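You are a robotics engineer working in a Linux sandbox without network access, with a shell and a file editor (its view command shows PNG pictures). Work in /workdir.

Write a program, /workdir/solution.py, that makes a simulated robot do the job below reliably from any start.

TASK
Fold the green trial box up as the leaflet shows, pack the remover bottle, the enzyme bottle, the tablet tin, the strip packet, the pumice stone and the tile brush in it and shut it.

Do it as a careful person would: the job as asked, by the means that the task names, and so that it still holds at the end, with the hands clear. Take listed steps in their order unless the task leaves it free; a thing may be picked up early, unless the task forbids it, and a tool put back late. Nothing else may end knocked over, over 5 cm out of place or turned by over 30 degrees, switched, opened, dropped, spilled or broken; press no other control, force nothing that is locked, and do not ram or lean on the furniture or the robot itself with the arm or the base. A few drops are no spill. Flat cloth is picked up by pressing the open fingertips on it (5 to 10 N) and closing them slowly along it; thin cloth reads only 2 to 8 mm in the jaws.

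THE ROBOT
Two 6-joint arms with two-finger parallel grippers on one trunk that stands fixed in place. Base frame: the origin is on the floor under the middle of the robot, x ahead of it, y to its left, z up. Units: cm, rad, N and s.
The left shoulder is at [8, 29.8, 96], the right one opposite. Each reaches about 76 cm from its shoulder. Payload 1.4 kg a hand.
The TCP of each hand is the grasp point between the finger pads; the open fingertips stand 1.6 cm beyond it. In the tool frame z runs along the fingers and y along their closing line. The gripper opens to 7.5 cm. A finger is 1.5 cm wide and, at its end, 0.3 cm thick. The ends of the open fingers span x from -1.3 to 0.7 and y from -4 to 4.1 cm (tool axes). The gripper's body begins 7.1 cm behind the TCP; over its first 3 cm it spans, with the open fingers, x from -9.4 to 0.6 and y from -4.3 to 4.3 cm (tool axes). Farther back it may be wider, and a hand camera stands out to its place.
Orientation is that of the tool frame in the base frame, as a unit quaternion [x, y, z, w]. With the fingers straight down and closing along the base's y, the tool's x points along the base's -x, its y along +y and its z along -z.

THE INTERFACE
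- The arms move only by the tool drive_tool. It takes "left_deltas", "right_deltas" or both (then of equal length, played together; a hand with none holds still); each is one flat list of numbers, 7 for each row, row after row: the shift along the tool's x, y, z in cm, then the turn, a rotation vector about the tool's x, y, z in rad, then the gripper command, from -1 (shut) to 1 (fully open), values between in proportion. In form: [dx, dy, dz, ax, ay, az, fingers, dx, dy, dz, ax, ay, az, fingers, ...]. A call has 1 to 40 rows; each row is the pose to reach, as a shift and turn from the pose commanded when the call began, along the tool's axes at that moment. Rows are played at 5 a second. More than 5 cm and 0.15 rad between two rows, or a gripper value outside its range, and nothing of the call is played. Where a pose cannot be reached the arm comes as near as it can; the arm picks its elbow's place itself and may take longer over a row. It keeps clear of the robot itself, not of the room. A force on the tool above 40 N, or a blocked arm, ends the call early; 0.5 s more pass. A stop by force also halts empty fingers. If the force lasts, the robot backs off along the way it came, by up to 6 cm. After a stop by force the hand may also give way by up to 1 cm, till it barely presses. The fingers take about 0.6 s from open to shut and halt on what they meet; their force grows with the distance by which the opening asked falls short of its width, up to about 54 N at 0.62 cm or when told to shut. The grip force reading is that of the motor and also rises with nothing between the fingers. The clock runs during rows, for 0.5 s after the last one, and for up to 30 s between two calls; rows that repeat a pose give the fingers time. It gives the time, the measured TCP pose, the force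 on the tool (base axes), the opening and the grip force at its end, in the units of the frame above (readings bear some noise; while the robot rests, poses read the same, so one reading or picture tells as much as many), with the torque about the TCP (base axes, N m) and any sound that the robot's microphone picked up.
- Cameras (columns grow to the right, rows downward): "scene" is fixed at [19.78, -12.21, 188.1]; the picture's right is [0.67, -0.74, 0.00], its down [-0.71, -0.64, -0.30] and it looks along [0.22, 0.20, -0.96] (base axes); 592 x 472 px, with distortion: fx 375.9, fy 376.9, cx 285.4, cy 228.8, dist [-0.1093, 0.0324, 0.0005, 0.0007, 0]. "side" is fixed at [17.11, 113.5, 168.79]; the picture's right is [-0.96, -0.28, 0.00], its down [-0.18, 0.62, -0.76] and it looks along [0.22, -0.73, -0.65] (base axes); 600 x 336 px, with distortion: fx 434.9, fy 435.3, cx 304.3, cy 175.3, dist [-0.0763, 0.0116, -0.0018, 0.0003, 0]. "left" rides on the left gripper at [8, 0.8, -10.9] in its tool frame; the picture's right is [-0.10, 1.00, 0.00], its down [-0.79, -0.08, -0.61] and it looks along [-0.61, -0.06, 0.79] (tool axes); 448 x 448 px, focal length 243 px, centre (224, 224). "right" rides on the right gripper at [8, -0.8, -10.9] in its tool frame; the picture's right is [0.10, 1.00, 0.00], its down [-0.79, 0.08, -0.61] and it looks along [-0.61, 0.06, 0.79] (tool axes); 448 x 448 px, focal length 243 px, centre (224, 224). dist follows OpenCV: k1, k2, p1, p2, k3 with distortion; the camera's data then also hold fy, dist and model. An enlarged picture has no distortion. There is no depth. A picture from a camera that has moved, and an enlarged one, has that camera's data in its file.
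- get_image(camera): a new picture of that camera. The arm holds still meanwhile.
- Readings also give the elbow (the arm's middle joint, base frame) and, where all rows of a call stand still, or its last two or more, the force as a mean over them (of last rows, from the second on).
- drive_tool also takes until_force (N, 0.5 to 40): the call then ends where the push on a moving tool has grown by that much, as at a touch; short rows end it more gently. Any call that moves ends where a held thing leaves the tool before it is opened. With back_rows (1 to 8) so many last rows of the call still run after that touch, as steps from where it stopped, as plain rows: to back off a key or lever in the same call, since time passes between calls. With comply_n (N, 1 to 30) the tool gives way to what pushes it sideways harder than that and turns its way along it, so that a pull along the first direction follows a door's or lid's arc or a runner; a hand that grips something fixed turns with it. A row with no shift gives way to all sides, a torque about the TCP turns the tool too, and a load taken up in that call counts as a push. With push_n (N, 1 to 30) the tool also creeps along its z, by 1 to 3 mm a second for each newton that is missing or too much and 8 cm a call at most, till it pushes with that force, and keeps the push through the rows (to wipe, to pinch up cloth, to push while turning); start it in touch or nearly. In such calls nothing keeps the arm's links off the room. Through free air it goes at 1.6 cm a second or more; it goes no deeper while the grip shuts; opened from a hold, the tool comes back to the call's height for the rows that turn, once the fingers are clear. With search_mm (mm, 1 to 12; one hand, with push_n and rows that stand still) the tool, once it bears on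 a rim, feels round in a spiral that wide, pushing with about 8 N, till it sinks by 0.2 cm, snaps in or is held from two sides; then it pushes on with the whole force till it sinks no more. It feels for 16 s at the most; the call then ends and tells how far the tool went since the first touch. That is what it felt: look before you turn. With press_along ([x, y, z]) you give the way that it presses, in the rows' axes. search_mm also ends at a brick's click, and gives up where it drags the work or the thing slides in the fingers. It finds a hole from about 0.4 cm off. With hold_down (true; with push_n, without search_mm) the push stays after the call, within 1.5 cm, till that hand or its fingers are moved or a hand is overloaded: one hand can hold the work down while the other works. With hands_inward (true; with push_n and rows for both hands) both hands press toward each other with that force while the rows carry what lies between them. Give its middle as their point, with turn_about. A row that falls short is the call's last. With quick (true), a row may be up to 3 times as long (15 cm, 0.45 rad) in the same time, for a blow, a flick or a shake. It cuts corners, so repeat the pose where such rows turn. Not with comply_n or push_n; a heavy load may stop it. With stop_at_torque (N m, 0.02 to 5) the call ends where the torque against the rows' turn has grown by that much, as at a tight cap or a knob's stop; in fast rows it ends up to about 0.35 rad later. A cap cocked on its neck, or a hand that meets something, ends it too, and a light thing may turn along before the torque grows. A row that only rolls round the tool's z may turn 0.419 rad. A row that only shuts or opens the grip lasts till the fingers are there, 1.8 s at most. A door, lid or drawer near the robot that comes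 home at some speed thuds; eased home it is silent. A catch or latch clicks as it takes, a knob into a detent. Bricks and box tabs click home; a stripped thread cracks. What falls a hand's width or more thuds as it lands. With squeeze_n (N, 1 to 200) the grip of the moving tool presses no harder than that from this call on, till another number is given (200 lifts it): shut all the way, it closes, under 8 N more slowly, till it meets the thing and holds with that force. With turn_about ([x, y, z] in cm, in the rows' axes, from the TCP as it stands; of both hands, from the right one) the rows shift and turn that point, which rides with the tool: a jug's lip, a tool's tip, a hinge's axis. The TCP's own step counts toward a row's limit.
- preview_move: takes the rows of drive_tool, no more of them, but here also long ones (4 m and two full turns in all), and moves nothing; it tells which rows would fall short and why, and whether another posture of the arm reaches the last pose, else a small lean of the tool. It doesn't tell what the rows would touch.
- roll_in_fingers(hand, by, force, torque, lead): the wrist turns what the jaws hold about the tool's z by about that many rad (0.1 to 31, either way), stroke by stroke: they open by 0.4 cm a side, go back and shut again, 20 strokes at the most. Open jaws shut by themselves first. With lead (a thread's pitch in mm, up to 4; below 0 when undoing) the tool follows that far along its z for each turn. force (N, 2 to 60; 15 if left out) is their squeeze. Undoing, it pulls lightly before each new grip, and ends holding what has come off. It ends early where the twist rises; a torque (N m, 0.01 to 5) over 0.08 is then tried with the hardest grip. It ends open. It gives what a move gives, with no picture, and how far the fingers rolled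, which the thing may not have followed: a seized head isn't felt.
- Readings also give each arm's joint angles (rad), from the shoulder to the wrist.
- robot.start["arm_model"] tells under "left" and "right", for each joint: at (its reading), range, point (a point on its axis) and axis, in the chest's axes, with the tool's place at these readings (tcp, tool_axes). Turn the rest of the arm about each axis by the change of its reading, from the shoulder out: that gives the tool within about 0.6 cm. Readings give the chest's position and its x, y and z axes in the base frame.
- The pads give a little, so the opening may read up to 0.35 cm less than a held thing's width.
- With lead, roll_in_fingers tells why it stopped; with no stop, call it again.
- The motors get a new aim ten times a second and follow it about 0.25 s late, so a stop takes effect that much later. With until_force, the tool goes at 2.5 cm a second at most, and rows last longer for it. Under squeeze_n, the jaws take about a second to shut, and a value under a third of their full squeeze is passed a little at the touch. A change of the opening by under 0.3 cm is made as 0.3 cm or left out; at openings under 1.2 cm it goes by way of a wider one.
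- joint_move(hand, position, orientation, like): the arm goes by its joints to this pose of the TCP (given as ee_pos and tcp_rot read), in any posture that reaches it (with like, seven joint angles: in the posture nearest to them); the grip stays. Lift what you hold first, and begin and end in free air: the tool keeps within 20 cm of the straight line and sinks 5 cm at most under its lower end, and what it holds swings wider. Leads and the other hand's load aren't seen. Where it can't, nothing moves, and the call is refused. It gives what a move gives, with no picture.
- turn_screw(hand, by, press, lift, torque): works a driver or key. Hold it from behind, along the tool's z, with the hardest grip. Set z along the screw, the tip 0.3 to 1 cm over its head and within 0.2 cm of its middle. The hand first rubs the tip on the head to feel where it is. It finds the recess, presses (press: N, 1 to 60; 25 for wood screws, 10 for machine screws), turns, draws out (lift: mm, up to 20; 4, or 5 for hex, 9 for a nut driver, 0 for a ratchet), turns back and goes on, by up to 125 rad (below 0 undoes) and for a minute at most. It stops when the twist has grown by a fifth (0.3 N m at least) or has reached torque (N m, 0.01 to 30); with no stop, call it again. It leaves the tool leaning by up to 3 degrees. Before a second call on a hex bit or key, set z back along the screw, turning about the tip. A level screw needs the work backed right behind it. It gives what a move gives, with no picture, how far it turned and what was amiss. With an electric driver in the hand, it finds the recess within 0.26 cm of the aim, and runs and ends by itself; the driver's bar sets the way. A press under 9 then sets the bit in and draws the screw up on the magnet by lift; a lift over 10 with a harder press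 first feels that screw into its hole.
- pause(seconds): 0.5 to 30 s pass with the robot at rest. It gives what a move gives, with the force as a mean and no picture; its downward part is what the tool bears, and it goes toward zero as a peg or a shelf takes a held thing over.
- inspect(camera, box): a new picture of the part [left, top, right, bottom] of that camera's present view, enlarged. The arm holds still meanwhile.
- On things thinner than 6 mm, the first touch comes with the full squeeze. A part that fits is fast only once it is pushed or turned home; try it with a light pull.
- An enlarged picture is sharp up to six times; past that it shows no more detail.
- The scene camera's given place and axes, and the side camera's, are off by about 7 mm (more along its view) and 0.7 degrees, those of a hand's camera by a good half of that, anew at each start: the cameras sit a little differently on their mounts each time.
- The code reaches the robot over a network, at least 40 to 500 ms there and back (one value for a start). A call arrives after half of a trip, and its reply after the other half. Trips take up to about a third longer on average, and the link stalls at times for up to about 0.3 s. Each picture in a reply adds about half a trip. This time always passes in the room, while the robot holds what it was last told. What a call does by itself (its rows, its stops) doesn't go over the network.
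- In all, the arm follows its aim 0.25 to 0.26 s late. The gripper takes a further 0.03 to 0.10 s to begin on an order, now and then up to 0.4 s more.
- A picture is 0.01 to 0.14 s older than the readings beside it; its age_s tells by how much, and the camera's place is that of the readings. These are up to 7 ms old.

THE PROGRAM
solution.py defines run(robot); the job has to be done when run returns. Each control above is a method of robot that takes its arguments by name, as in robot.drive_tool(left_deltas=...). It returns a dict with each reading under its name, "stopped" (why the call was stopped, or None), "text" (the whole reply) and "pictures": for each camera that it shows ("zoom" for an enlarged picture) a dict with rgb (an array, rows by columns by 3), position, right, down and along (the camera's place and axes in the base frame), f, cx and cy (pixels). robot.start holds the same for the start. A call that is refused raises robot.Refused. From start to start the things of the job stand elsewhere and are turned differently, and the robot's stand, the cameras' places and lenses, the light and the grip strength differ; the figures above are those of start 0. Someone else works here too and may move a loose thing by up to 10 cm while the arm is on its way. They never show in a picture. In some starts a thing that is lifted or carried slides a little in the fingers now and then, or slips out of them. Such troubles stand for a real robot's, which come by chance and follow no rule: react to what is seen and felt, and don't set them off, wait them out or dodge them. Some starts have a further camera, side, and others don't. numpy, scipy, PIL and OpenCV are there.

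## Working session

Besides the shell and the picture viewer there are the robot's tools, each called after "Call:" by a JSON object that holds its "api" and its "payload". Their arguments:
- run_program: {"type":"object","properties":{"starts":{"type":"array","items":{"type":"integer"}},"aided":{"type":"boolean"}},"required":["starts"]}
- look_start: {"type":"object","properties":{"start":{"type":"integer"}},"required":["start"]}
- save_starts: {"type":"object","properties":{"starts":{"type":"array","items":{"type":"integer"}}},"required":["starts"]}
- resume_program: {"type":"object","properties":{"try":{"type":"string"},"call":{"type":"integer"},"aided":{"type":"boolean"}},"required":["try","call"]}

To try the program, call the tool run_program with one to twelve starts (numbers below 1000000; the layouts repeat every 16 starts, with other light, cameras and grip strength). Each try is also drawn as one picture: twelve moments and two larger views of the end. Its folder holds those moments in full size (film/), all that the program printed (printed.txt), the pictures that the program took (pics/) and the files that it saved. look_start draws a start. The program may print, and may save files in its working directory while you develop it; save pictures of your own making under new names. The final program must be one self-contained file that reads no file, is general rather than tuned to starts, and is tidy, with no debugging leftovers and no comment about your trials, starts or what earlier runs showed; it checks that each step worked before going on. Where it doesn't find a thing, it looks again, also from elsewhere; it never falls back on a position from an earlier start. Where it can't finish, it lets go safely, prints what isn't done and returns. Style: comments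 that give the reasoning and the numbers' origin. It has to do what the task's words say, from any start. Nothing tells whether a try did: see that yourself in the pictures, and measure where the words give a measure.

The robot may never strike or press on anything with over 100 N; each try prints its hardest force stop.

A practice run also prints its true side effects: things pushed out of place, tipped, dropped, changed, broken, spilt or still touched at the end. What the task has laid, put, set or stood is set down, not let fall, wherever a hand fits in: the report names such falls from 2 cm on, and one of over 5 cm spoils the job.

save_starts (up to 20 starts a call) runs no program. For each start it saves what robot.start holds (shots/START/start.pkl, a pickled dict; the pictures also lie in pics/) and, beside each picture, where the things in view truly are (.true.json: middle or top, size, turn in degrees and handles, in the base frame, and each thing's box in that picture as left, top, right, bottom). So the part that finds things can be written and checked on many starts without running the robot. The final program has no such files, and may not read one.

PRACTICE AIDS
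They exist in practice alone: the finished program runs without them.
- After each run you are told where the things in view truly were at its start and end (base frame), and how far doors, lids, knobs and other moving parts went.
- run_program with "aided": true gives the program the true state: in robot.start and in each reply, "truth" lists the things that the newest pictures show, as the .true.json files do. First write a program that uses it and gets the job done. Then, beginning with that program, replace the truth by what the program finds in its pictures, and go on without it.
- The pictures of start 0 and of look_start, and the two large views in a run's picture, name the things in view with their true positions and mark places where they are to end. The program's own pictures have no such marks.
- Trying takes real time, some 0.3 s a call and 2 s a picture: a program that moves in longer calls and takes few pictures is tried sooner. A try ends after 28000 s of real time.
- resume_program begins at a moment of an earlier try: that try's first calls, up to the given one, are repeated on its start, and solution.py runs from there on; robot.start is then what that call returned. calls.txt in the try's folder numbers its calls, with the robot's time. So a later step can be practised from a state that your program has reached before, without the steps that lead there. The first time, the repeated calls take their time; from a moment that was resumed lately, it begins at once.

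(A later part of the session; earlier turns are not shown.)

Call:
{"api": "run_program", "payload": {"starts": [9,12,4,10,15,8,11,0,1,7,13,2], "aided": true}}

```text
start 9: the program ran to its end; ended at 1324 s after 477 calls; force stops 1, the hardest at 40 N; side effects: none; picture: runs/068_start9/film.png
truly, at the start (base frame, cm): green trial box middle [40.4, -6.6, 74.1], turned 9.0 degrees; remover bottle middle [33.5, -30.2, 75.1], turned -33.0 degrees; green trial box inside top [40.4, -6.5, 74.3], turned 9.0 degrees; enzyme bottle middle [44.4, -40.0, 75.1], turned 113.0 degrees; tablet tin middle [59.1, -42.0, 75.1], turned -84.0 degrees; strip packet middle [55.1, 31.3, 75.0], turned 145.0 degrees; pumice stone middle [73.4, 25.4, 75.1], turned 34.0 degrees; tile brush middle [62.3, 0.5, 75.1], turned 66.0 degrees; green trial box lid flap middle [34.9, 26.9, 74.1], turned to 0.0 degrees (shut 90.0, open 0.0); green trial box lid middle [36.6, 16.2, 74.1], turned to 0.0 degrees (shut 90.0, open 0.0); green trial box left lid wing middle [25.0, 14.6, 74.1], turned to 0.0 degrees (shut 90.0, open 0.0); green trial box right lid wing middle [48.2, 18.4, 74.1], turned to 0.0 degrees (shut 90.0, open 0.0); green trial box inner wall middle [43.3, -24.2, 74.1], turned to -0.0 degrees (shut 90.0, open 0.0); green trial box left front ear middle [29.7, -20.3, 74.1], turned to -0.0 degrees (shut 90.0, open 0.0); green trial box wall top middle [42.9, -21.3, 74.1], turned to -0.0 degrees (shut 90.0, open 0.0)
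truly, at the end (base frame, cm): green trial box middle [40.6, -0.8, 74.1], turned 10.0 degrees; remover bottle middle [35.2, -4.2, 75.4], turned 100.0 degrees; green trial box inside top [40.6, -0.7, 74.3], turned 10.0 degrees; enzyme bottle middle [40.6, -3.1, 75.4], turned -81.0 degrees; tablet tin middle [46.8, -4.2, 75.4], turned -143.0 degrees; pumice stone middle [45.9, 1.3, 75.4], turned 11.0 degrees; tile brush middle [44.6, 5.6, 75.4], turned -169.0 degrees
truly, parts that move: green trial box lid flap turns from 90 (shut) to 0 (open) degrees: 0 at the start, -21.9 to 122.7 on the way, 86.7 at the end; green trial box lid turns from 90 (shut) to 0 (open) degrees: 0 at the start, -2.7 to 93.1 on the way, 93.1 at the end; green trial box left lid wing turns from 90 (shut) to 0 (open) degrees: 0 at the start, -0.1 to 149.3 on the way, 88.8 at the end; green trial box right lid wing turns from 90 (shut) to 0 (open) degrees: 0 at the start, -0.2 to 150.9 on the way, 89.8 at the end; green trial box inner wall turns from 90 (shut) to 0 (open) degrees: -0 at the start, -1.6 to 111.6 on the way, 100.4 at the end; green trial box left front ear turns from 90 (shut) to 0 (open) degrees: -0 at the start, -61.3 to 150.1 on the way, 89.6 at the end; green trial box wall top turns from 90 (shut) to 0 (open) degrees: -0 at the start, -0 to 80.8 on the way, 78.7 at the end; green trial box front wall turns from 90 (shut) to 0 (open) degrees: -0 at the start, -0.1 to 90.5 on the way, 89.6 at the end

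start 12: the program ran to its end; ended at 1210 s after 446 calls; force stops 1, the hardest at 40 N; side effects: none; picture: runs/068_start12/film.png
truly, at the start (base frame, cm): green trial box middle [46.5, -9.5, 74.1], turned 30.0 degrees; remover bottle middle [33.7, -52.8, 75.1], turned -69.0 degrees; green trial box inside top [46.4, -9.3, 74.3], turned 30.0 degrees; enzyme bottle middle [30.1, -38.8, 75.1], turned 93.0 degrees; tablet tin middle [57.2, -50.5, 75.1], turned 96.0 degrees; strip packet middle [36.9, 33.1, 75.0], turned 55.0 degrees; pumice stone middle [57.4, 18.0, 75.1], turned 139.0 degrees; tile brush middle [60.2, 36.3, 75.1], turned -65.0 degrees; green trial box left front ear middle [41.4, -26.1, 74.1], turned to -0.0 degrees (shut 90.0, open 0.0); green trial box left side middle [35.5, -16.0, 74.1], turned to 0.0 degrees (shut 90.0, open 0.0); green trial box left back ear middle [29.5, -5.8, 74.1], turned to 0.0 degrees (shut 90.0, open 0.0); green trial box front wall middle [52.5, -19.7, 74.1], turned to -0.0 degrees (shut 90.0, open 0.0); green trial box lid flap middle [29.3, 19.8, 74.1], turned to 0.0 degrees (shut 90.0, open 0.0); green trial box wall top middle [54.0, -22.3, 74.1], turned to -0.0 degrees (shut 90.0, open 0.0); green trial box inner wall middle [55.5, -24.8, 74.1], turned to -0.0 degrees (shut 90.0, open 0.0); green trial box right lid wing middle [44.8, 16.7, 74.1], turned to 0.0 degrees (shut 90.0, open 0.0)
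truly, at the end (base frame, cm): green trial box middle [40.4, -2.0, 74.1], turned 11.0 degrees; remover bottle middle [34.9, -5.3, 75.4], turned 101.0 degrees; green trial box inside top [40.3, -1.8, 74.3], turned 11.0 degrees; enzyme bottle middle [40.2, -4.4, 75.4], turned 101.0 degrees; tablet tin middle [46.4, -5.3, 75.4], turned 115.0 degrees; strip packet middle [35.4, 3.0, 75.3], turned 11.0 degrees; pumice stone middle [45.5, 0.5, 75.4], turned -170.0 degrees; tile brush middle [44.2, 4.6, 75.4], turned -171.0 degrees
truly, parts that move: green trial box left front ear turns from 90 (shut) to 0 (open) degrees: -0 at the start, -75 to 154.1 on the way, 89.6 at the end; green trial box left side turns from 90 (shut) to 0 (open) degrees: 0 at the start, 0 to 159.9 on the way, 89.5 at the end; green trial box left back ear turns from 90 (shut) to 0 (open) degrees: 0 at the start, -74.9 to 147.9 on the way, 90.3 at the end; green trial box front wall turns from 90 (shut) to 0 (open) degrees: -0 at the start, -0.1 to 90.5 on the way, 89.6 at the end; green trial box lid flap turns from 90 (shut) to 0 (open) degrees: 0 at the start, -19.3 to 124.4 on the way, 88.2 at the end; green trial box wall top turns from 90 (shut) to 0 (open) degrees: -0 at the start, -0 to 80.7 on the way, 79 at the end; green trial box inner wall turns from 90 (shut) to 0 (open) degrees: -0 at the start, -1.6 to 110.6 on the way, 100.1 at the end; green trial box right lid wing turns from 90 (shut) to 0 (open) degrees: 0 at the start, 0 to 148.5 on the way, 88.3 at the end

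start 4: the program ran to its end; ended at 1316 s after 503 calls; force stops 1, the hardest at 40 N; side effects: none; picture: runs/068_start4/film.png
truly, at the start (base frame, cm): green trial box middle [29.5, 9.7, 74.1], turned -3.0 degrees; remover bottle middle [25.9, -16.3, 75.1], turned -43.0 degrees; green trial box inside top [29.6, 9.8, 74.3], turned -3.0 degrees; enzyme bottle middle [35.2, -28.6, 75.1], turned -17.0 degrees; tablet tin middle [46.0, -23.8, 75.1], turned 109.0 degrees; strip packet middle [23.5, 53.5, 75.0], turned 143.0 degrees; pumice stone middle [53.2, 49.1, 75.1], turned 81.0 degrees; tile brush middle [48.2, 39.6, 75.1], turned -46.0 degrees; green trial box lid flap middle [31.1, 43.6, 74.1], turned to 0.0 degrees (shut 90.0, open 0.0); green trial box left lid wing middle [18.8, 33.7, 74.1], turned to 0.0 degrees (shut 90.0, open 0.0); green trial box lid middle [30.6, 32.8, 74.1], turned to 0.0 degrees (shut 90.0, open 0.0); green trial box right lid wing middle [42.4, 32.6, 74.1], turned to 0.0 degrees (shut 90.0, open 0.0); green trial box left back ear middle [17.3, 22.0, 74.1], turned to 0.0 degrees (shut 90.0, open 0.0); green trial box inner wall middle [28.8, -8.1, 74.1], turned to -0.0 degrees (shut 90.0, open 0.0); green trial box back wall middle [30.1, 21.5, 74.1], turned to -0.0 degrees (shut 90.0, open 0.0); green trial box wall top middle [28.9, -5.1, 74.1], turned to -0.0 degrees (shut 90.0, open 0.0)
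truly, at the end (base frame, cm): green trial box middle [40.3, -1.7, 74.1], turned 11.0 degrees; green trial box inside top [40.3, -1.6, 74.3], turned 11.0 degrees; enzyme bottle middle [40.1, -4.4, 75.4], turned 102.0 degrees; strip packet middle [34.9, 2.8, 75.3], turned -169.0 degrees; pumice stone middle [45.0, 0.3, 75.4], turned 11.0 degrees; tile brush middle [44.0, 4.6, 75.4], turned 10.0 degrees
truly, parts that move: green trial box lid flap turns from 90 (shut) to 0 (open) degrees: 0 at the start, -20.3 to 123.8 on the way, 86.7 at the end; green trial box left lid wing turns from 90 (shut) to 0 (open) degrees: 0 at the start, -0.6 to 149 on the way, 88.6 at the end; green trial box lid turns from 90 (shut) to 0 (open) degrees: 0 at the start, -4.4 to 93.3 on the way, 93.3 at the end; green trial box right lid wing turns from 90 (shut) to 0 (open) degrees: 0 at the start, -0.8 to 154.7 on the way, 92 at the end; green trial box left back ear turns from 90 (shut) to 0 (open) degrees: 0 at the start, -71.7 to 152.8 on the way, 89.5 at the end; green trial box inner wall turns from 90 (shut) to 0 (open) degrees: -0 at the start, -1.5 to 108.1 on the way, 98 at the end; green trial box back wall turns from 90 (shut) to 0 (open) degrees: -0 at the start, -0.5 to 90.5 on the way, 88.8 at the end; green trial box wall top turns from 90 (shut) to 0 (open) degrees: -0 at the start, -0.3 to 82.6 on the way, 81.2 at the end

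start 10: the program ran to its end; ended at 1122 s after 471 calls; force stops 0; side effects: none; picture: runs/068_start10/film.png
truly, at the start (base frame, cm): green trial box middle [35.3, -3.2, 74.1], turned -3.0 degrees; remover bottle middle [20.6, -25.1, 75.1], turned 98.0 degrees; green trial box inside top [35.3, -3.0, 74.3], turned -3.0 degrees; enzyme bottle middle [29.5, -32.4, 75.1], turned 48.0 degrees; tablet tin middle [58.4, -28.1, 75.1], turned 80.0 degrees; strip packet middle [35.9, 50.6, 75.0], turned 174.0 degrees; pumice stone middle [30.2, 43.3, 75.1], turned 57.0 degrees; tile brush middle [49.2, 33.8, 75.1], turned 117.0 degrees; green trial box front wall middle [34.6, -15.0, 74.1], turned to -0.0 degrees (shut 90.0, open 0.0); green trial box wall top middle [34.4, -18.0, 74.1], turned to -0.0 degrees (shut 90.0, open 0.0); green trial box left front ear middle [21.8, -14.1, 74.1], turned to -0.0 degrees (shut 90.0, open 0.0); green trial box inner wall middle [34.3, -20.9, 74.1], turned to -0.0 degrees (shut 90.0, open 0.0); green trial box left side middle [22.5, -2.4, 74.1], turned to 0.0 degrees (shut 90.0, open 0.0); green trial box right front ear middle [47.4, -15.6, 74.1], turned to -0.0 degrees (shut 90.0, open 0.0); green trial box right side middle [48.1, -3.9, 74.1], turned to 0.0 degrees (shut 90.0, open 0.0); green trial box back wall middle [36.0, 8.6, 74.1], turned to -0.0 degrees (shut 90.0, open 0.0)
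truly, at the end (base frame, cm): green trial box middle [38.1, -1.2, 74.1], turned 10.0 degrees; remover bottle middle [32.6, -4.7, 75.4], turned 100.0 degrees; enzyme bottle middle [37.9, -4.0, 75.4], turned 99.0 degrees; tablet tin middle [44.1, -5.1, 75.4], turned 175.0 degrees; strip packet middle [33.2, 3.2, 75.3], turned -171.0 degrees; pumice stone middle [42.9, 1.0, 75.4], turned 9.0 degrees
truly, parts that move: green trial box front wall turns from 90 (shut) to 0 (open) degrees: -0 at the start, -0.1 to 90.5 on the way, 89.5 at the end; green trial box wall top turns from 90 (shut) to 0 (open) degrees: -0 at the start, -0 to 88.1 on the way, 84 at the end; green trial box left front ear turns from 90 (shut) to 0 (open) degrees: -0 at the start, -53.4 to 147.3 on the way, 89.6 at the end; green trial box inner wall turns from 90 (shut) to 0 (open) degrees: -0 at the start, -1.6 to 108.5 on the way, 95.2 at the end; green trial box left side turns from 90 (shut) to 0 (open) degrees: 0 at the start, 0 to 153.3 on the way, 89.5 at the end; green trial box right front ear turns from 90 (shut) to 0 (open) degrees: -0 at the start, -59.8 to 147.3 on the way, 89.6 at the end; green trial box right side turns from 90 (shut) to 0 (open) degrees: 0 at the start, 0 to 155.9 on the way, 88.9 at the end; green trial box back wall turns from 90 (shut) to 0 (open) degrees: -0 at the start, -0.1 to 90.5 on the way, 87.6 at the end

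start 15: the program ran to its end; ended at 1480 s after 558 calls; force stops 1, the hardest at 40 N; side effects: none; picture: runs/068_start15/film.png
truly, at the start (base frame, cm): green trial box middle [46.2, -7.6, 74.1], turned 36.0 degrees; remover bottle middle [52.3, -53.1, 75.1], turned 165.0 degrees; green trial box inside top [46.1, -7.5, 74.3], turned 36.0 degrees; enzyme bottle middle [58.6, -36.4, 75.1], turned 168.0 degrees; tablet tin middle [38.5, -51.4, 75.1], turned 142.0 degrees; strip packet middle [38.2, 39.0, 75.0], turned -69.0 degrees; pumice stone middle [60.7, 27.0, 75.1], turned 104.0 degrees; tile brush middle [70.8, 20.6, 75.1], turned 60.0 degrees; green trial box left side middle [35.8, -15.1, 74.1], turned to 0.0 degrees (shut 90.0, open 0.0); green trial box left front ear middle [42.7, -24.7, 74.1], turned to -0.0 degrees (shut 90.0, open 0.0); green trial box left back ear middle [29.0, -5.6, 74.1], turned to 0.0 degrees (shut 90.0, open 0.0); green trial box front wall middle [53.1, -17.2, 74.1], turned to -0.0 degrees (shut 90.0, open 0.0); green trial box wall top middle [54.9, -19.7, 74.1], turned to -0.0 degrees (shut 90.0, open 0.0); green trial box lid flap middle [26.3, 19.9, 74.1], turned to 0.0 degrees (shut 90.0, open 0.0); green trial box inner wall middle [56.6, -22.0, 74.1], turned to -0.0 degrees (shut 90.0, open 0.0); green trial box back wall middle [39.3, 2.0, 74.1], turned to -0.0 degrees (shut 90.0, open 0.0)
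truly, at the end (base frame, cm): green trial box middle [40.3, -1.1, 74.1], turned 11.0 degrees; remover bottle middle [35.1, -4.2, 75.4], turned -80.0 degrees; green trial box inside top [40.3, -1.0, 74.3], turned 11.0 degrees; enzyme bottle middle [40.3, -3.2, 75.4], turned -79.0 degrees; tablet tin middle [46.5, -4.3, 75.4], turned 142.0 degrees; strip packet middle [34.8, 3.5, 75.3], turned 10.0 degrees; pumice stone middle [45.4, 1.3, 75.4], turned -171.0 degrees; tile brush middle [44.5, 5.1, 75.4], turned -170.0 degrees; green trial box lid flap middle [35.1, 26.9, 87.5], turned to 68.1 degrees (shut 90.0, open 0.0); green trial box left lid wing middle [26.9, 17.3, 83.0], turned to 86.5 degrees (shut 90.0, open 0.0); green trial box lid middle [36.4, 19.8, 81.1], turned to -0.8 degrees (shut 90.0, open 0.0); green trial box right lid wing middle [46.2, 20.9, 83.0], turned to 87.1 degrees (shut 90.0, open 0.0)
truly, parts that move: green trial box left side turns from 90 (shut) to 0 (open) degrees: 0 at the start, 0 to 159.2 on the way, 89.9 at the end; green trial box left front ear turns from 90 (shut) to 0 (open) degrees: -0 at the start, -72.7 to 155 on the way, 89.6 at the end; green trial box left back ear turns from 90 (shut) to 0 (open) degrees: 0 at the start, -72.6 to 150.4 on the way, 85 at the end; green trial box front wall turns from 90 (shut) to 0 (open) degrees: -0 at the start, -0.1 to 90.5 on the way, 89.5 at the end; green trial box wall top turns from 90 (shut) to 0 (open) degrees: -0 at the start, -0.8 to 81.2 on the way, 80.7 at the end; green trial box lid flap turns from 90 (shut) to 0 (open) degrees: 0 at the start, -18.5 to 122.9 on the way, 68.1 at the end; green trial box inner wall turns from 90 (shut) to 0 (open) degrees: -0 at the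 start, -1.6 to 108.3 on the way, 98.4 at the end; green trial box back wall turns from 90 (shut) to 0 (open) degrees: -0 at the start, -0.3 to 81.6 on the way, 30.2 at the end

start 8: the program ran to its end; ended at 1055 s after 438 calls; force stops 0; side effects: none; picture: runs/068_start8/film.png
truly, at the start (base frame, cm): green trial box middle [43.6, 6.9, 74.1], turned 26.0 degrees; remover bottle middle [33.0, -28.1, 75.1], turned 24.0 degrees; green trial box inside top [43.6, 7.1, 74.3], turned 26.0 degrees; enzyme bottle middle [46.8, -31.3, 75.1], turned -119.0 degrees; tablet tin middle [67.8, -33.0, 75.1], turned -31.0 degrees; strip packet middle [67.3, 24.8, 75.0], turned -2.0 degrees; pumice stone middle [51.6, 42.9, 75.1], turned 46.0 degrees; tile brush middle [43.4, 53.3, 75.1], turned -77.0 degrees; green trial box left back ear middle [27.0, 11.9, 74.1], turned to 0.0 degrees (shut 90.0, open 0.0); green trial box left lid wing middle [22.8, 22.9, 74.1], turned to 0.0 degrees (shut 90.0, open 0.0); green trial box back wall middle [38.5, 17.5, 74.1], turned to -0.0 degrees (shut 90.0, open 0.0); green trial box lid middle [33.5, 27.7, 74.1], turned to -0.0 degrees (shut 90.0, open 0.0); green trial box left front ear middle [37.3, -9.3, 74.1], turned to -0.0 degrees (shut 90.0, open 0.0); green trial box left side middle [32.1, 1.3, 74.1], turned to 0.0 degrees (shut 90.0, open 0.0); green trial box lid flap middle [28.8, 37.5, 74.1], turned to 0.0 degrees (shut 90.0, open 0.0); green trial box right lid wing middle [44.0, 33.2, 74.1], turned to 0.0 degrees (shut 90.0, open 0.0)
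truly, at the end (base frame, cm): green trial box middle [40.6, -1.3, 74.1], turned 11.0 degrees; remover bottle middle [35.3, -5.0, 75.4], turned 101.0 degrees; green trial box inside top [40.6, -1.2, 74.3], turned 11.0 degrees; tablet tin middle [46.3, -4.6, 75.4], turned 29.0 degrees; pumice stone middle [46.0, 1.0, 75.4], turned 10.0 degrees; tile brush middle [44.4, 5.2, 75.4], turned 10.0 degrees
truly, parts that move: green trial box left back ear turns from 90 (shut) to 0 (open) degrees: 0 at the start, -36.2 to 148 on the way, 89.5 at the end; green trial box left lid wing turns from 90 (shut) to 0 (open) degrees: 0 at the start, -0.3 to 148.5 on the way, 88.2 at the end; green trial box back wall turns from 90 (shut) to 0 (open) degrees: -0 at the start, -0.2 to 90.5 on the way, 87.7 at the end; green trial box lid turns from 90 (shut) to 0 (open) degrees: -0 at the start, -4.5 to 93.2 on the way, 93.2 at the end; green trial box left front ear turns from 90 (shut) to 0 (open) degrees: -0 at the start, -62.5 to 150.1 on the way, 89.6 at the end; green trial box left side turns from 90 (shut) to 0 (open) degrees: 0 at the start, 0 to 157.3 on the way, 89.5 at the end; green trial box lid flap turns from 90 (shut) to 0 (open) degrees: 0 at the start, -21.9 to 124 on the way, 86.5 at the end; green trial box right lid wing turns from 90 (shut) to 0 (open) degrees: 0 at the start, 0 to 153.4 on the way, 91.3 at the end

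start 11: the program ran to its end; ended at 1172 s after 457 calls; force stops 1, the hardest at 40 N; side effects: none; picture: runs/068_start11/film.png
truly, at the start (base frame, cm): green trial box middle [52.8, 3.5, 74.1], turned 22.0 degrees; remover bottle middle [36.5, -21.3, 75.1], turned 127.0 degrees; green trial box inside top [52.7, 3.6, 74.3], turned 22.0 degrees; enzyme bottle middle [50.0, -33.0, 75.1], turned 62.0 degrees; tablet tin middle [64.7, -21.1, 75.1], turned 88.0 degrees; strip packet middle [54.2, 55.2, 75.0], turned -159.0 degrees; pumice stone middle [42.2, 53.1, 75.1], turned 152.0 degrees; tile brush middle [64.5, 31.3, 75.1], turned -6.0 degrees; green trial box lid flap middle [40.0, 34.9, 74.1], turned to 0.0 degrees (shut 90.0, open 0.0); green trial box left lid wing middle [33.0, 20.8, 74.1], turned to 0.0 degrees (shut 90.0, open 0.0); green trial box lid middle [44.0, 24.9, 74.1], turned to 0.0 degrees (shut 90.0, open 0.0); green trial box left front ear middle [45.4, -12.2, 74.1], turned to -0.0 degrees (shut 90.0, open 0.0); green trial box right lid wing middle [54.8, 29.7, 74.1], turned to 0.0 degrees (shut 90.0, open 0.0)
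truly, at the end (base frame, cm): green trial box middle [40.5, -1.5, 74.1], turned 11.0 degrees; remover bottle middle [35.2, -5.1, 75.4], turned -79.0 degrees; green trial box inside top [40.5, -1.4, 74.3], turned 11.0 degrees; enzyme bottle middle [40.6, -4.1, 75.4], turned 99.0 degrees; tablet tin middle [46.9, -5.2, 75.4], turned 28.0 degrees; strip packet middle [35.6, 3.5, 75.3], turned -170.0 degrees; pumice stone middle [45.8, 1.0, 75.4], turned -170.0 degrees; tile brush middle [44.8, 5.2, 75.4], turned 10.0 degrees; green trial box left front ear middle [35.0, -11.6, 76.8], turned to 89.6 degrees (shut 90.0, open 0.0)
truly, parts that move: green trial box lid flap turns from 90 (shut) to 0 (open) degrees: 0 at the start, -21.4 to 124.1 on the way, 87.1 at the end; green trial box left lid wing turns from 90 (shut) to 0 (open) degrees: 0 at the start, 0 to 146.6 on the way, 88.1 at the end; green trial box lid turns from 90 (shut) to 0 (open) degrees: 0 at the start, -4.1 to 92.9 on the way, 92.9 at the end; green trial box left front ear turns from 90 (shut) to 0 (open) degrees: -0 at the start, -74.3 to 153.6 on the way, 89.6 at the end; green trial box right lid wing turns from 90 (shut) to 0 (open) degrees: 0 at the start, 0 to 151.6 on the way, 90.1 at the end; green trial box back wall turns from 90 (shut) to 0 (open) degrees: -0 at the start, -0.4 to 90.5 on the way, 89.3 at the end; green trial box right back ear turns from 90 (shut) to 0 (open) degrees: 0 at the start, -75.3 to 153.1 on the way, 89.9 at the end; green trial box left back ear turns from 90 (shut) to 0 (open) degrees: 0 at the start, -74.3 to 147.7 on the way, 89.9 at the end

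start 0: the program ran to its end; ended at 1225 s after 439 calls; force stops 0; side effects: none; picture: runs/068_start0/film.png
truly, at the start (base frame, cm): green trial box middle [41.0, 8.8, 74.1], turned -27.0 degrees; remover bottle middle [63.2, -25.5, 75.1], turned 8.0 degrees; green trial box inside top [41.0, 8.9, 74.3], turned -27.0 degrees; enzyme bottle middle [40.5, -22.9, 75.1], turned 1.0 degrees; tablet tin middle [70.9, -14.8, 75.1], turned -27.0 degrees; strip packet middle [32.8, 47.5, 75.0], turned 59.0 degrees; pumice stone middle [30.7, 33.3, 75.1], turned 21.0 degrees; tile brush middle [71.2, 42.6, 75.1], turned 166.0 degrees; green trial box left back ear middle [35.0, 25.1, 74.1], turned to 0.0 degrees (shut 90.0, open 0.0); green trial box left lid wing middle [41.3, 35.0, 74.1], turned to 0.0 degrees (shut 90.0, open 0.0); green trial box left side middle [29.6, 14.7, 74.1], turned to 0.0 degrees (shut 90.0, open 0.0); green trial box back wall middle [46.4, 19.3, 74.1], turned to -0.0 degrees (shut 90.0, open 0.0); green trial box lid middle [51.6, 29.3, 74.1], turned to 0.0 degrees (shut 90.0, open 0.0); green trial box left front ear middle [24.2, 4.2, 74.1], turned to -0.0 degrees (shut 90.0, open 0.0); green trial box lid flap middle [56.6, 38.9, 74.1], turned to 0.0 degrees (shut 90.0, open 0.0); green trial box right back ear middle [57.7, 13.3, 74.1], turned to 0.0 degrees (shut 90.0, open 0.0)
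truly, at the end (base frame, cm): green trial box middle [40.5, -1.9, 74.1], turned 11.0 degrees; remover bottle middle [35.0, -5.3, 75.4], turned 99.0 degrees; green trial box inside top [40.5, -1.7, 74.3], turned 11.0 degrees; enzyme bottle middle [40.2, -4.1, 75.4], turned 100.0 degrees; tablet tin middle [46.5, -5.0, 75.4], turned 73.0 degrees; strip packet middle [36.1, 3.1, 75.3], turned 11.0 degrees; pumice stone middle [45.5, 0.8, 75.4], turned -171.0 degrees; tile brush middle [44.2, 4.5, 75.4], turned -167.0 degrees
truly, parts that move: green trial box left back ear turns from 90 (shut) to 0 (open) degrees: 0 at the start, -39.8 to 147 on the way, 90 at the end; green trial box left lid wing turns from 90 (shut) to 0 (open) degrees: 0 at the start, 0 to 145.5 on the way, 88 at the end; green trial box left side turns from 90 (shut) to 0 (open) degrees: 0 at the start, 0 to 149.6 on the way, 89.5 at the end; green trial box back wall turns from 90 (shut) to 0 (open) degrees: -0 at the start, -0.2 to 90.5 on the way, 89.8 at the end; green trial box lid turns from 90 (shut) to 0 (open) degrees: 0 at the start, -1.7 to 92.4 on the way, 92.4 at the end; green trial box left front ear turns from 90 (shut) to 0 (open) degrees: -0 at the start, -20 to 148 on the way, 89.6 at the end; green trial box lid flap turns from 90 (shut) to 0 (open) degrees: 0 at the start, -20.4 to 121.6 on the way, 87.8 at the end; green trial box right back ear turns from 90 (shut) to 0 (open) degrees: 0 at the start, -23.3 to 149.3 on the way, 90 at the end

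start 1: the program ran to its end; ended at 1126 s after 448 calls; force stops 0; side effects: none; picture: runs/068_start1/film.png
truly, at the start (base frame, cm): green trial box middle [38.1, 4.5, 74.1], turned 36.0 degrees; remover bottle middle [39.3, -44.7, 75.1], turned -175.0 degrees; green trial box inside top [38.0, 4.6, 74.3], turned 36.0 degrees; enzyme bottle middle [45.1, -32.1, 75.1], turned 176.0 degrees; tablet tin middle [58.4, -19.8, 75.1], turned 15.0 degrees; strip packet middle [56.0, 28.5, 75.0], turned 0.0 degrees; pumice stone middle [53.2, 46.0, 75.1], turned -110.0 degrees; tile brush middle [59.6, 17.5, 75.1], turned 80.0 degrees; green trial box right lid wing middle [33.8, 30.4, 74.1], turned to 0.0 degrees (shut 90.0, open 0.0); green trial box lid flap middle [18.1, 31.9, 74.1], turned to 0.0 degrees (shut 90.0, open 0.0); green trial box lid middle [24.5, 23.2, 74.1], turned to -0.0 degrees (shut 90.0, open 0.0); green trial box right back ear middle [41.5, 21.5, 74.1], turned to 0.0 degrees (shut 90.0, open 0.0); green trial box back wall middle [31.1, 14.0, 74.1], turned to -0.0 degrees (shut 90.0, open 0.0); green trial box left front ear middle [34.7, -12.6, 74.1], turned to -0.0 degrees (shut 90.0, open 0.0)
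truly, at the end (base frame, cm): green trial box middle [40.2, -1.4, 74.1], turned 10.0 degrees; remover bottle middle [35.0, -4.8, 75.4], turned -80.0 degrees; green trial box inside top [40.2, -1.2, 74.3], turned 10.0 degrees; enzyme bottle middle [40.2, -3.9, 75.4], turned -80.0 degrees; tablet tin middle [46.4, -4.8, 75.4], turned 73.0 degrees; strip packet middle [36.0, 3.5, 75.3], turned 10.0 degrees; pumice stone middle [45.3, 1.0, 75.4], turned -172.0 degrees; tile brush middle [44.2, 5.2, 75.4], turned -170.0 degrees
truly, parts that move: green trial box right lid wing turns from 90 (shut) to 0 (open) degrees: 0 at the start, -0.5 to 154.9 on the way, 92.2 at the end; green trial box lid flap turns from 90 (shut) to 0 (open) degrees: 0 at the start, -19.5 to 123.7 on the way, 86.5 at the end; green trial box lid turns from 90 (shut) to 0 (open) degrees: -0 at the start, -2.5 to 93.3 on the way, 93.3 at the end; green trial box right back ear turns from 90 (shut) to 0 (open) degrees: 0 at the start, -30.2 to 152.1 on the way, 89.5 at the end; green trial box back wall turns from 90 (shut) to 0 (open) degrees: -0 at the start, -0.2 to 90.5 on the way, 87.7 at the end; green trial box left front ear turns from 90 (shut) to 0 (open) degrees: -0 at the start, -62.6 to 154.9 on the way, 89.6 at the end; green trial box left lid wing turns from 90 (shut) to 0 (open) degrees: 0 at the start, 0 to 153 on the way, 91 at the end; green trial box right side turns from 90 (shut) to 0 (open) degrees: 0 at the start, 0 to 147.4 on the way, 89 at the end

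start 7: the program ran to its end; ended at 1199 s after 475 calls; force stops 1, the hardest at 40 N; side effects: none; picture: runs/068_start7/film.png
truly, at the start (base frame, cm): green trial box middle [31.2, 6.2, 74.1], turned 20.0 degrees; remover bottle middle [28.4, -26.0, 75.1], turned 64.0 degrees; green trial box inside top [31.1, 6.3, 74.3], turned 20.0 degrees; enzyme bottle middle [50.8, -18.3, 75.1], turned 24.0 degrees; tablet tin middle [39.8, -27.6, 75.1], turned 167.0 degrees; strip packet middle [41.6, 48.7, 75.0], turned 140.0 degrees; pumice stone middle [29.8, 58.3, 75.1], turned 81.0 degrees; tile brush middle [43.2, 38.1, 75.1], turned 105.0 degrees; green trial box lid flap middle [19.8, 38.2, 74.1], turned to 0.0 degrees (shut 90.0, open 0.0); green trial box right lid wing middle [34.4, 32.2, 74.1], turned to 0.0 degrees (shut 90.0, open 0.0); green trial box lid middle [23.4, 28.0, 74.1], turned to -0.0 degrees (shut 90.0, open 0.0); green trial box inner wall middle [37.1, -10.6, 74.1], turned to -0.0 degrees (shut 90.0, open 0.0); green trial box wall top middle [36.1, -7.8, 74.1], turned to -0.0 degrees (shut 90.0, open 0.0); green trial box left lid wing middle [12.2, 24.4, 74.1], turned to 0.0 degrees (shut 90.0, open 0.0); green trial box left front ear middle [23.0, -9.2, 74.1], turned to -0.0 degrees (shut 90.0, open 0.0); green trial box right back ear middle [39.3, 21.5, 74.1], turned to 0.0 degrees (shut 90.0, open 0.0)
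truly, at the end (base frame, cm): green trial box middle [40.5, -1.4, 74.1], turned 10.0 degrees; remover bottle middle [35.1, -4.6, 75.4], turned 100.0 degrees; green trial box inside top [40.5, -1.2, 74.3], turned 10.0 degrees; enzyme bottle middle [40.2, -3.7, 75.4], turned 100.0 degrees; tablet tin middle [46.4, -4.7, 75.4], turned 165.0 degrees; strip packet middle [35.7, 3.3, 75.3], turned -169.0 degrees; pumice stone middle [45.4, 0.7, 75.4], turned 9.0 degrees; tile brush middle [44.5, 5.1, 75.4], turned -171.0 degrees
truly, parts that move: green trial box lid flap turns from 90 (shut) to 0 (open) degrees: 0 at the start, -20 to 124.7 on the way, 86.4 at the end; green trial box right lid wing turns from 90 (shut) to 0 (open) degrees: 0 at the start, -0.7 to 151 on the way, 89.7 at the end; green trial box lid turns from 90 (shut) to 0 (open) degrees: -0 at the start, -2.5 to 93.4 on the way, 93.4 at the end; green trial box inner wall turns from 90 (shut) to 0 (open) degrees: -0 at the start, -1.6 to 105.7 on the way, 98.4 at the end; green trial box wall top turns from 90 (shut) to 0 (open) degrees: -0 at the start, -0.1 to 81.3 on the way, 80.8 at the end; green trial box left lid wing turns from 90 (shut) to 0 (open) degrees: 0 at the start, -0.5 to 149.5 on the way, 88.8 at the end; green trial box left front ear turns from 90 (shut) to 0 (open) degrees: -0 at the start, -55.1 to 151.4 on the way, 89.6 at the end; green trial box right back ear turns from 90 (shut) to 0 (open) degrees: 0 at the start, -71.4 to 154.3 on the way, 89.5 at the end

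start 13: the program ran to its end; ended at 1012 s after 406 calls; force stops 0; side effects: none; picture: runs/068_start13/film.png
truly, at the start (base frame, cm): green trial box middle [40.9, 2.8, 74.1], turned -32.0 degrees; remover bottle middle [37.8, -36.7, 75.1], turned -162.0 degrees; green trial box inside top [41.0, 2.9, 74.3], turned -32.0 degrees; enzyme bottle middle [25.2, -30.9, 75.1], turned 87.0 degrees; tablet tin middle [52.7, -25.4, 75.1], turned -133.0 degrees; strip packet middle [28.5, 47.2, 75.0], turned 28.0 degrees; pumice stone middle [44.9, 44.3, 75.1], turned 53.0 degrees; tile brush middle [64.4, 44.6, 75.1], turned 0.0 degrees; green trial box wall top middle [33.0, -9.7, 74.1], turned to -0.0 degrees (shut 90.0, open 0.0); green trial box front wall middle [34.6, -7.2, 74.1], turned to -0.0 degrees (shut 90.0, open 0.0); green trial box inner wall middle [31.4, -12.2, 74.1], turned to -0.0 degrees (shut 90.0, open 0.0); green trial box left front ear middle [23.8, -0.3, 74.1], turned to -0.0 degrees (shut 90.0, open 0.0); green trial box right front ear middle [45.4, -14.0, 74.1], turned to -0.0 degrees (shut 90.0, open 0.0); green trial box left side middle [30.1, 9.6, 74.1], turned to 0.0 degrees (shut 90.0, open 0.0); green trial box right side middle [51.7, -4.1, 74.1], turned to 0.0 degrees (shut 90.0, open 0.0); green trial box back wall middle [47.3, 12.7, 74.1], turned to -0.0 degrees (shut 90.0, open 0.0)
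truly, at the end (base frame, cm): green trial box middle [40.2, -1.3, 74.1], turned 9.0 degrees; remover bottle middle [34.8, -4.6, 75.4], turned -82.0 degrees; green trial box inside top [40.2, -1.2, 74.3], turned 9.0 degrees; enzyme bottle middle [40.1, -4.2, 75.4], turned 99.0 degrees; tablet tin middle [46.1, -4.8, 75.4], turned -133.0 degrees; strip packet middle [35.2, 3.6, 75.3], turned 8.0 degrees; pumice stone middle [45.6, 1.2, 75.4], turned 9.0 degrees; tile brush middle [44.8, 5.2, 75.4], turned 9.0 degrees
truly, parts that move: green trial box wall top turns from 90 (shut) to 0 (open) degrees: -0 at the start, -0 to 82.3 on the way, 82.2 at the end; green trial box front wall turns from 90 (shut) to 0 (open) degrees: -0 at the start, -0.1 to 90.6 on the way, 89.5 at the end; green trial box inner wall turns from 90 (shut) to 0 (open) degrees: -0 at the start, -1.6 to 104.4 on the way, 97 at the end; green trial box left front ear turns from 90 (shut) to 0 (open) degrees: -0 at the start, -74.2 to 154.7 on the way, 89.6 at the end; green trial box right front ear turns from 90 (shut) to 0 (open) degrees: -0 at the start, -62.1 to 156 on the way, 89.6 at the end; green trial box left side turns from 90 (shut) to 0 (open) degrees: 0 at the start, 0 to 159.6 on the way, 90 at the end; green trial box right side turns from 90 (shut) to 0 (open) degrees: 0 at the start, 0 to 156.3 on the way, 90 at the end; green trial box back wall turns from 90 (shut) to 0 (open) degrees: -0 at the start, -0.2 to 90.5 on the way, 90.4 at the end

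start 2: the program ran to its end; ended at 1470 s after 482 calls; force stops 2, the hardest at 40 N; side effects: none; picture: runs/068_start2/film.png
truly, at the start (base frame, cm): green trial box middle [29.5, -1.6, 74.1], turned 12.0 degrees; remover bottle middle [30.8, -33.1, 75.1], turned -115.0 degrees; green trial box inside top [29.5, -1.4, 74.3], turned 12.0 degrees; enzyme bottle middle [61.3, -38.8, 75.1], turned -172.0 degrees; tablet tin middle [49.5, -27.7, 75.1], turned 4.0 degrees; strip packet middle [38.6, 54.0, 75.0], turned -76.0 degrees; pumice stone middle [42.6, 30.1, 75.1], turned -69.0 degrees; tile brush middle [30.2, 41.7, 75.1], turned -74.0 degrees; green trial box front wall middle [32.0, -13.2, 74.1], turned to -0.0 degrees (shut 90.0, open 0.0); green trial box right lid wing middle [36.2, 23.8, 74.1], turned to 0.0 degrees (shut 90.0, open 0.0); green trial box wall top middle [32.6, -16.1, 74.1], turned to -0.0 degrees (shut 90.0, open 0.0); green trial box inner wall middle [33.2, -19.0, 74.1], turned to -0.0 degrees (shut 90.0, open 0.0); green trial box lid middle [24.7, 21.0, 74.1], turned to 0.0 degrees (shut 90.0, open 0.0); green trial box right back ear middle [39.6, 12.6, 74.1], turned to 0.0 degrees (shut 90.0, open 0.0); green trial box left front ear middle [19.5, -15.8, 74.1], turned to -0.0 degrees (shut 90.0, open 0.0); green trial box back wall middle [27.1, 10.0, 74.1], turned to -0.0 degrees (shut 90.0, open 0.0)
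truly, at the end (base frame, cm): green trial box middle [40.6, -1.2, 74.1], turned 10.0 degrees; green trial box inside top [40.6, -1.0, 74.3], turned 10.0 degrees; enzyme bottle middle [40.4, -3.4, 75.4], turned -79.0 degrees; strip packet middle [35.8, 3.2, 75.3], turned 12.0 degrees; pumice stone middle [46.2, 1.1, 75.4], turned 11.0 degrees; tile brush middle [44.4, 5.2, 75.4], turned 9.0 degrees
truly, parts that move: green trial box front wall turns from 90 (shut) to 0 (open) degrees: -0 at the start, -0.1 to 90.6 on the way, 89.5 at the end; green trial box right lid wing turns from 90 (shut) to 0 (open) degrees: 0 at the start, -1.1 to 154.8 on the way, 92.2 at the end; green trial box wall top turns from 90 (shut) to 0 (open) degrees: -0 at the start, -0.1 to 82.4 on the way, 80.9 at the end; green trial box inner wall turns from 90 (shut) to 0 (open) degrees: -0 at the start, -1.6 to 102.7 on the way, 98.2 at the end; green trial box lid turns from 90 (shut) to 0 (open) degrees: 0 at the start, -2.3 to 92.6 on the way, 92.6 at the end; green trial box right back ear turns from 90 (shut) to 0 (open) degrees: 0 at the start, -35.5 to 152 on the way, 89.5 at the end; green trial box left front ear turns from 90 (shut) to 0 (open) degrees: -0 at the start, -61.7 to 151.2 on the way, 89.6 at the end; green trial box back wall turns from 90 (shut) to 0 (open) degrees: -0 at the start, -0.2 to 90.5 on the way, 87.6 at the end
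```

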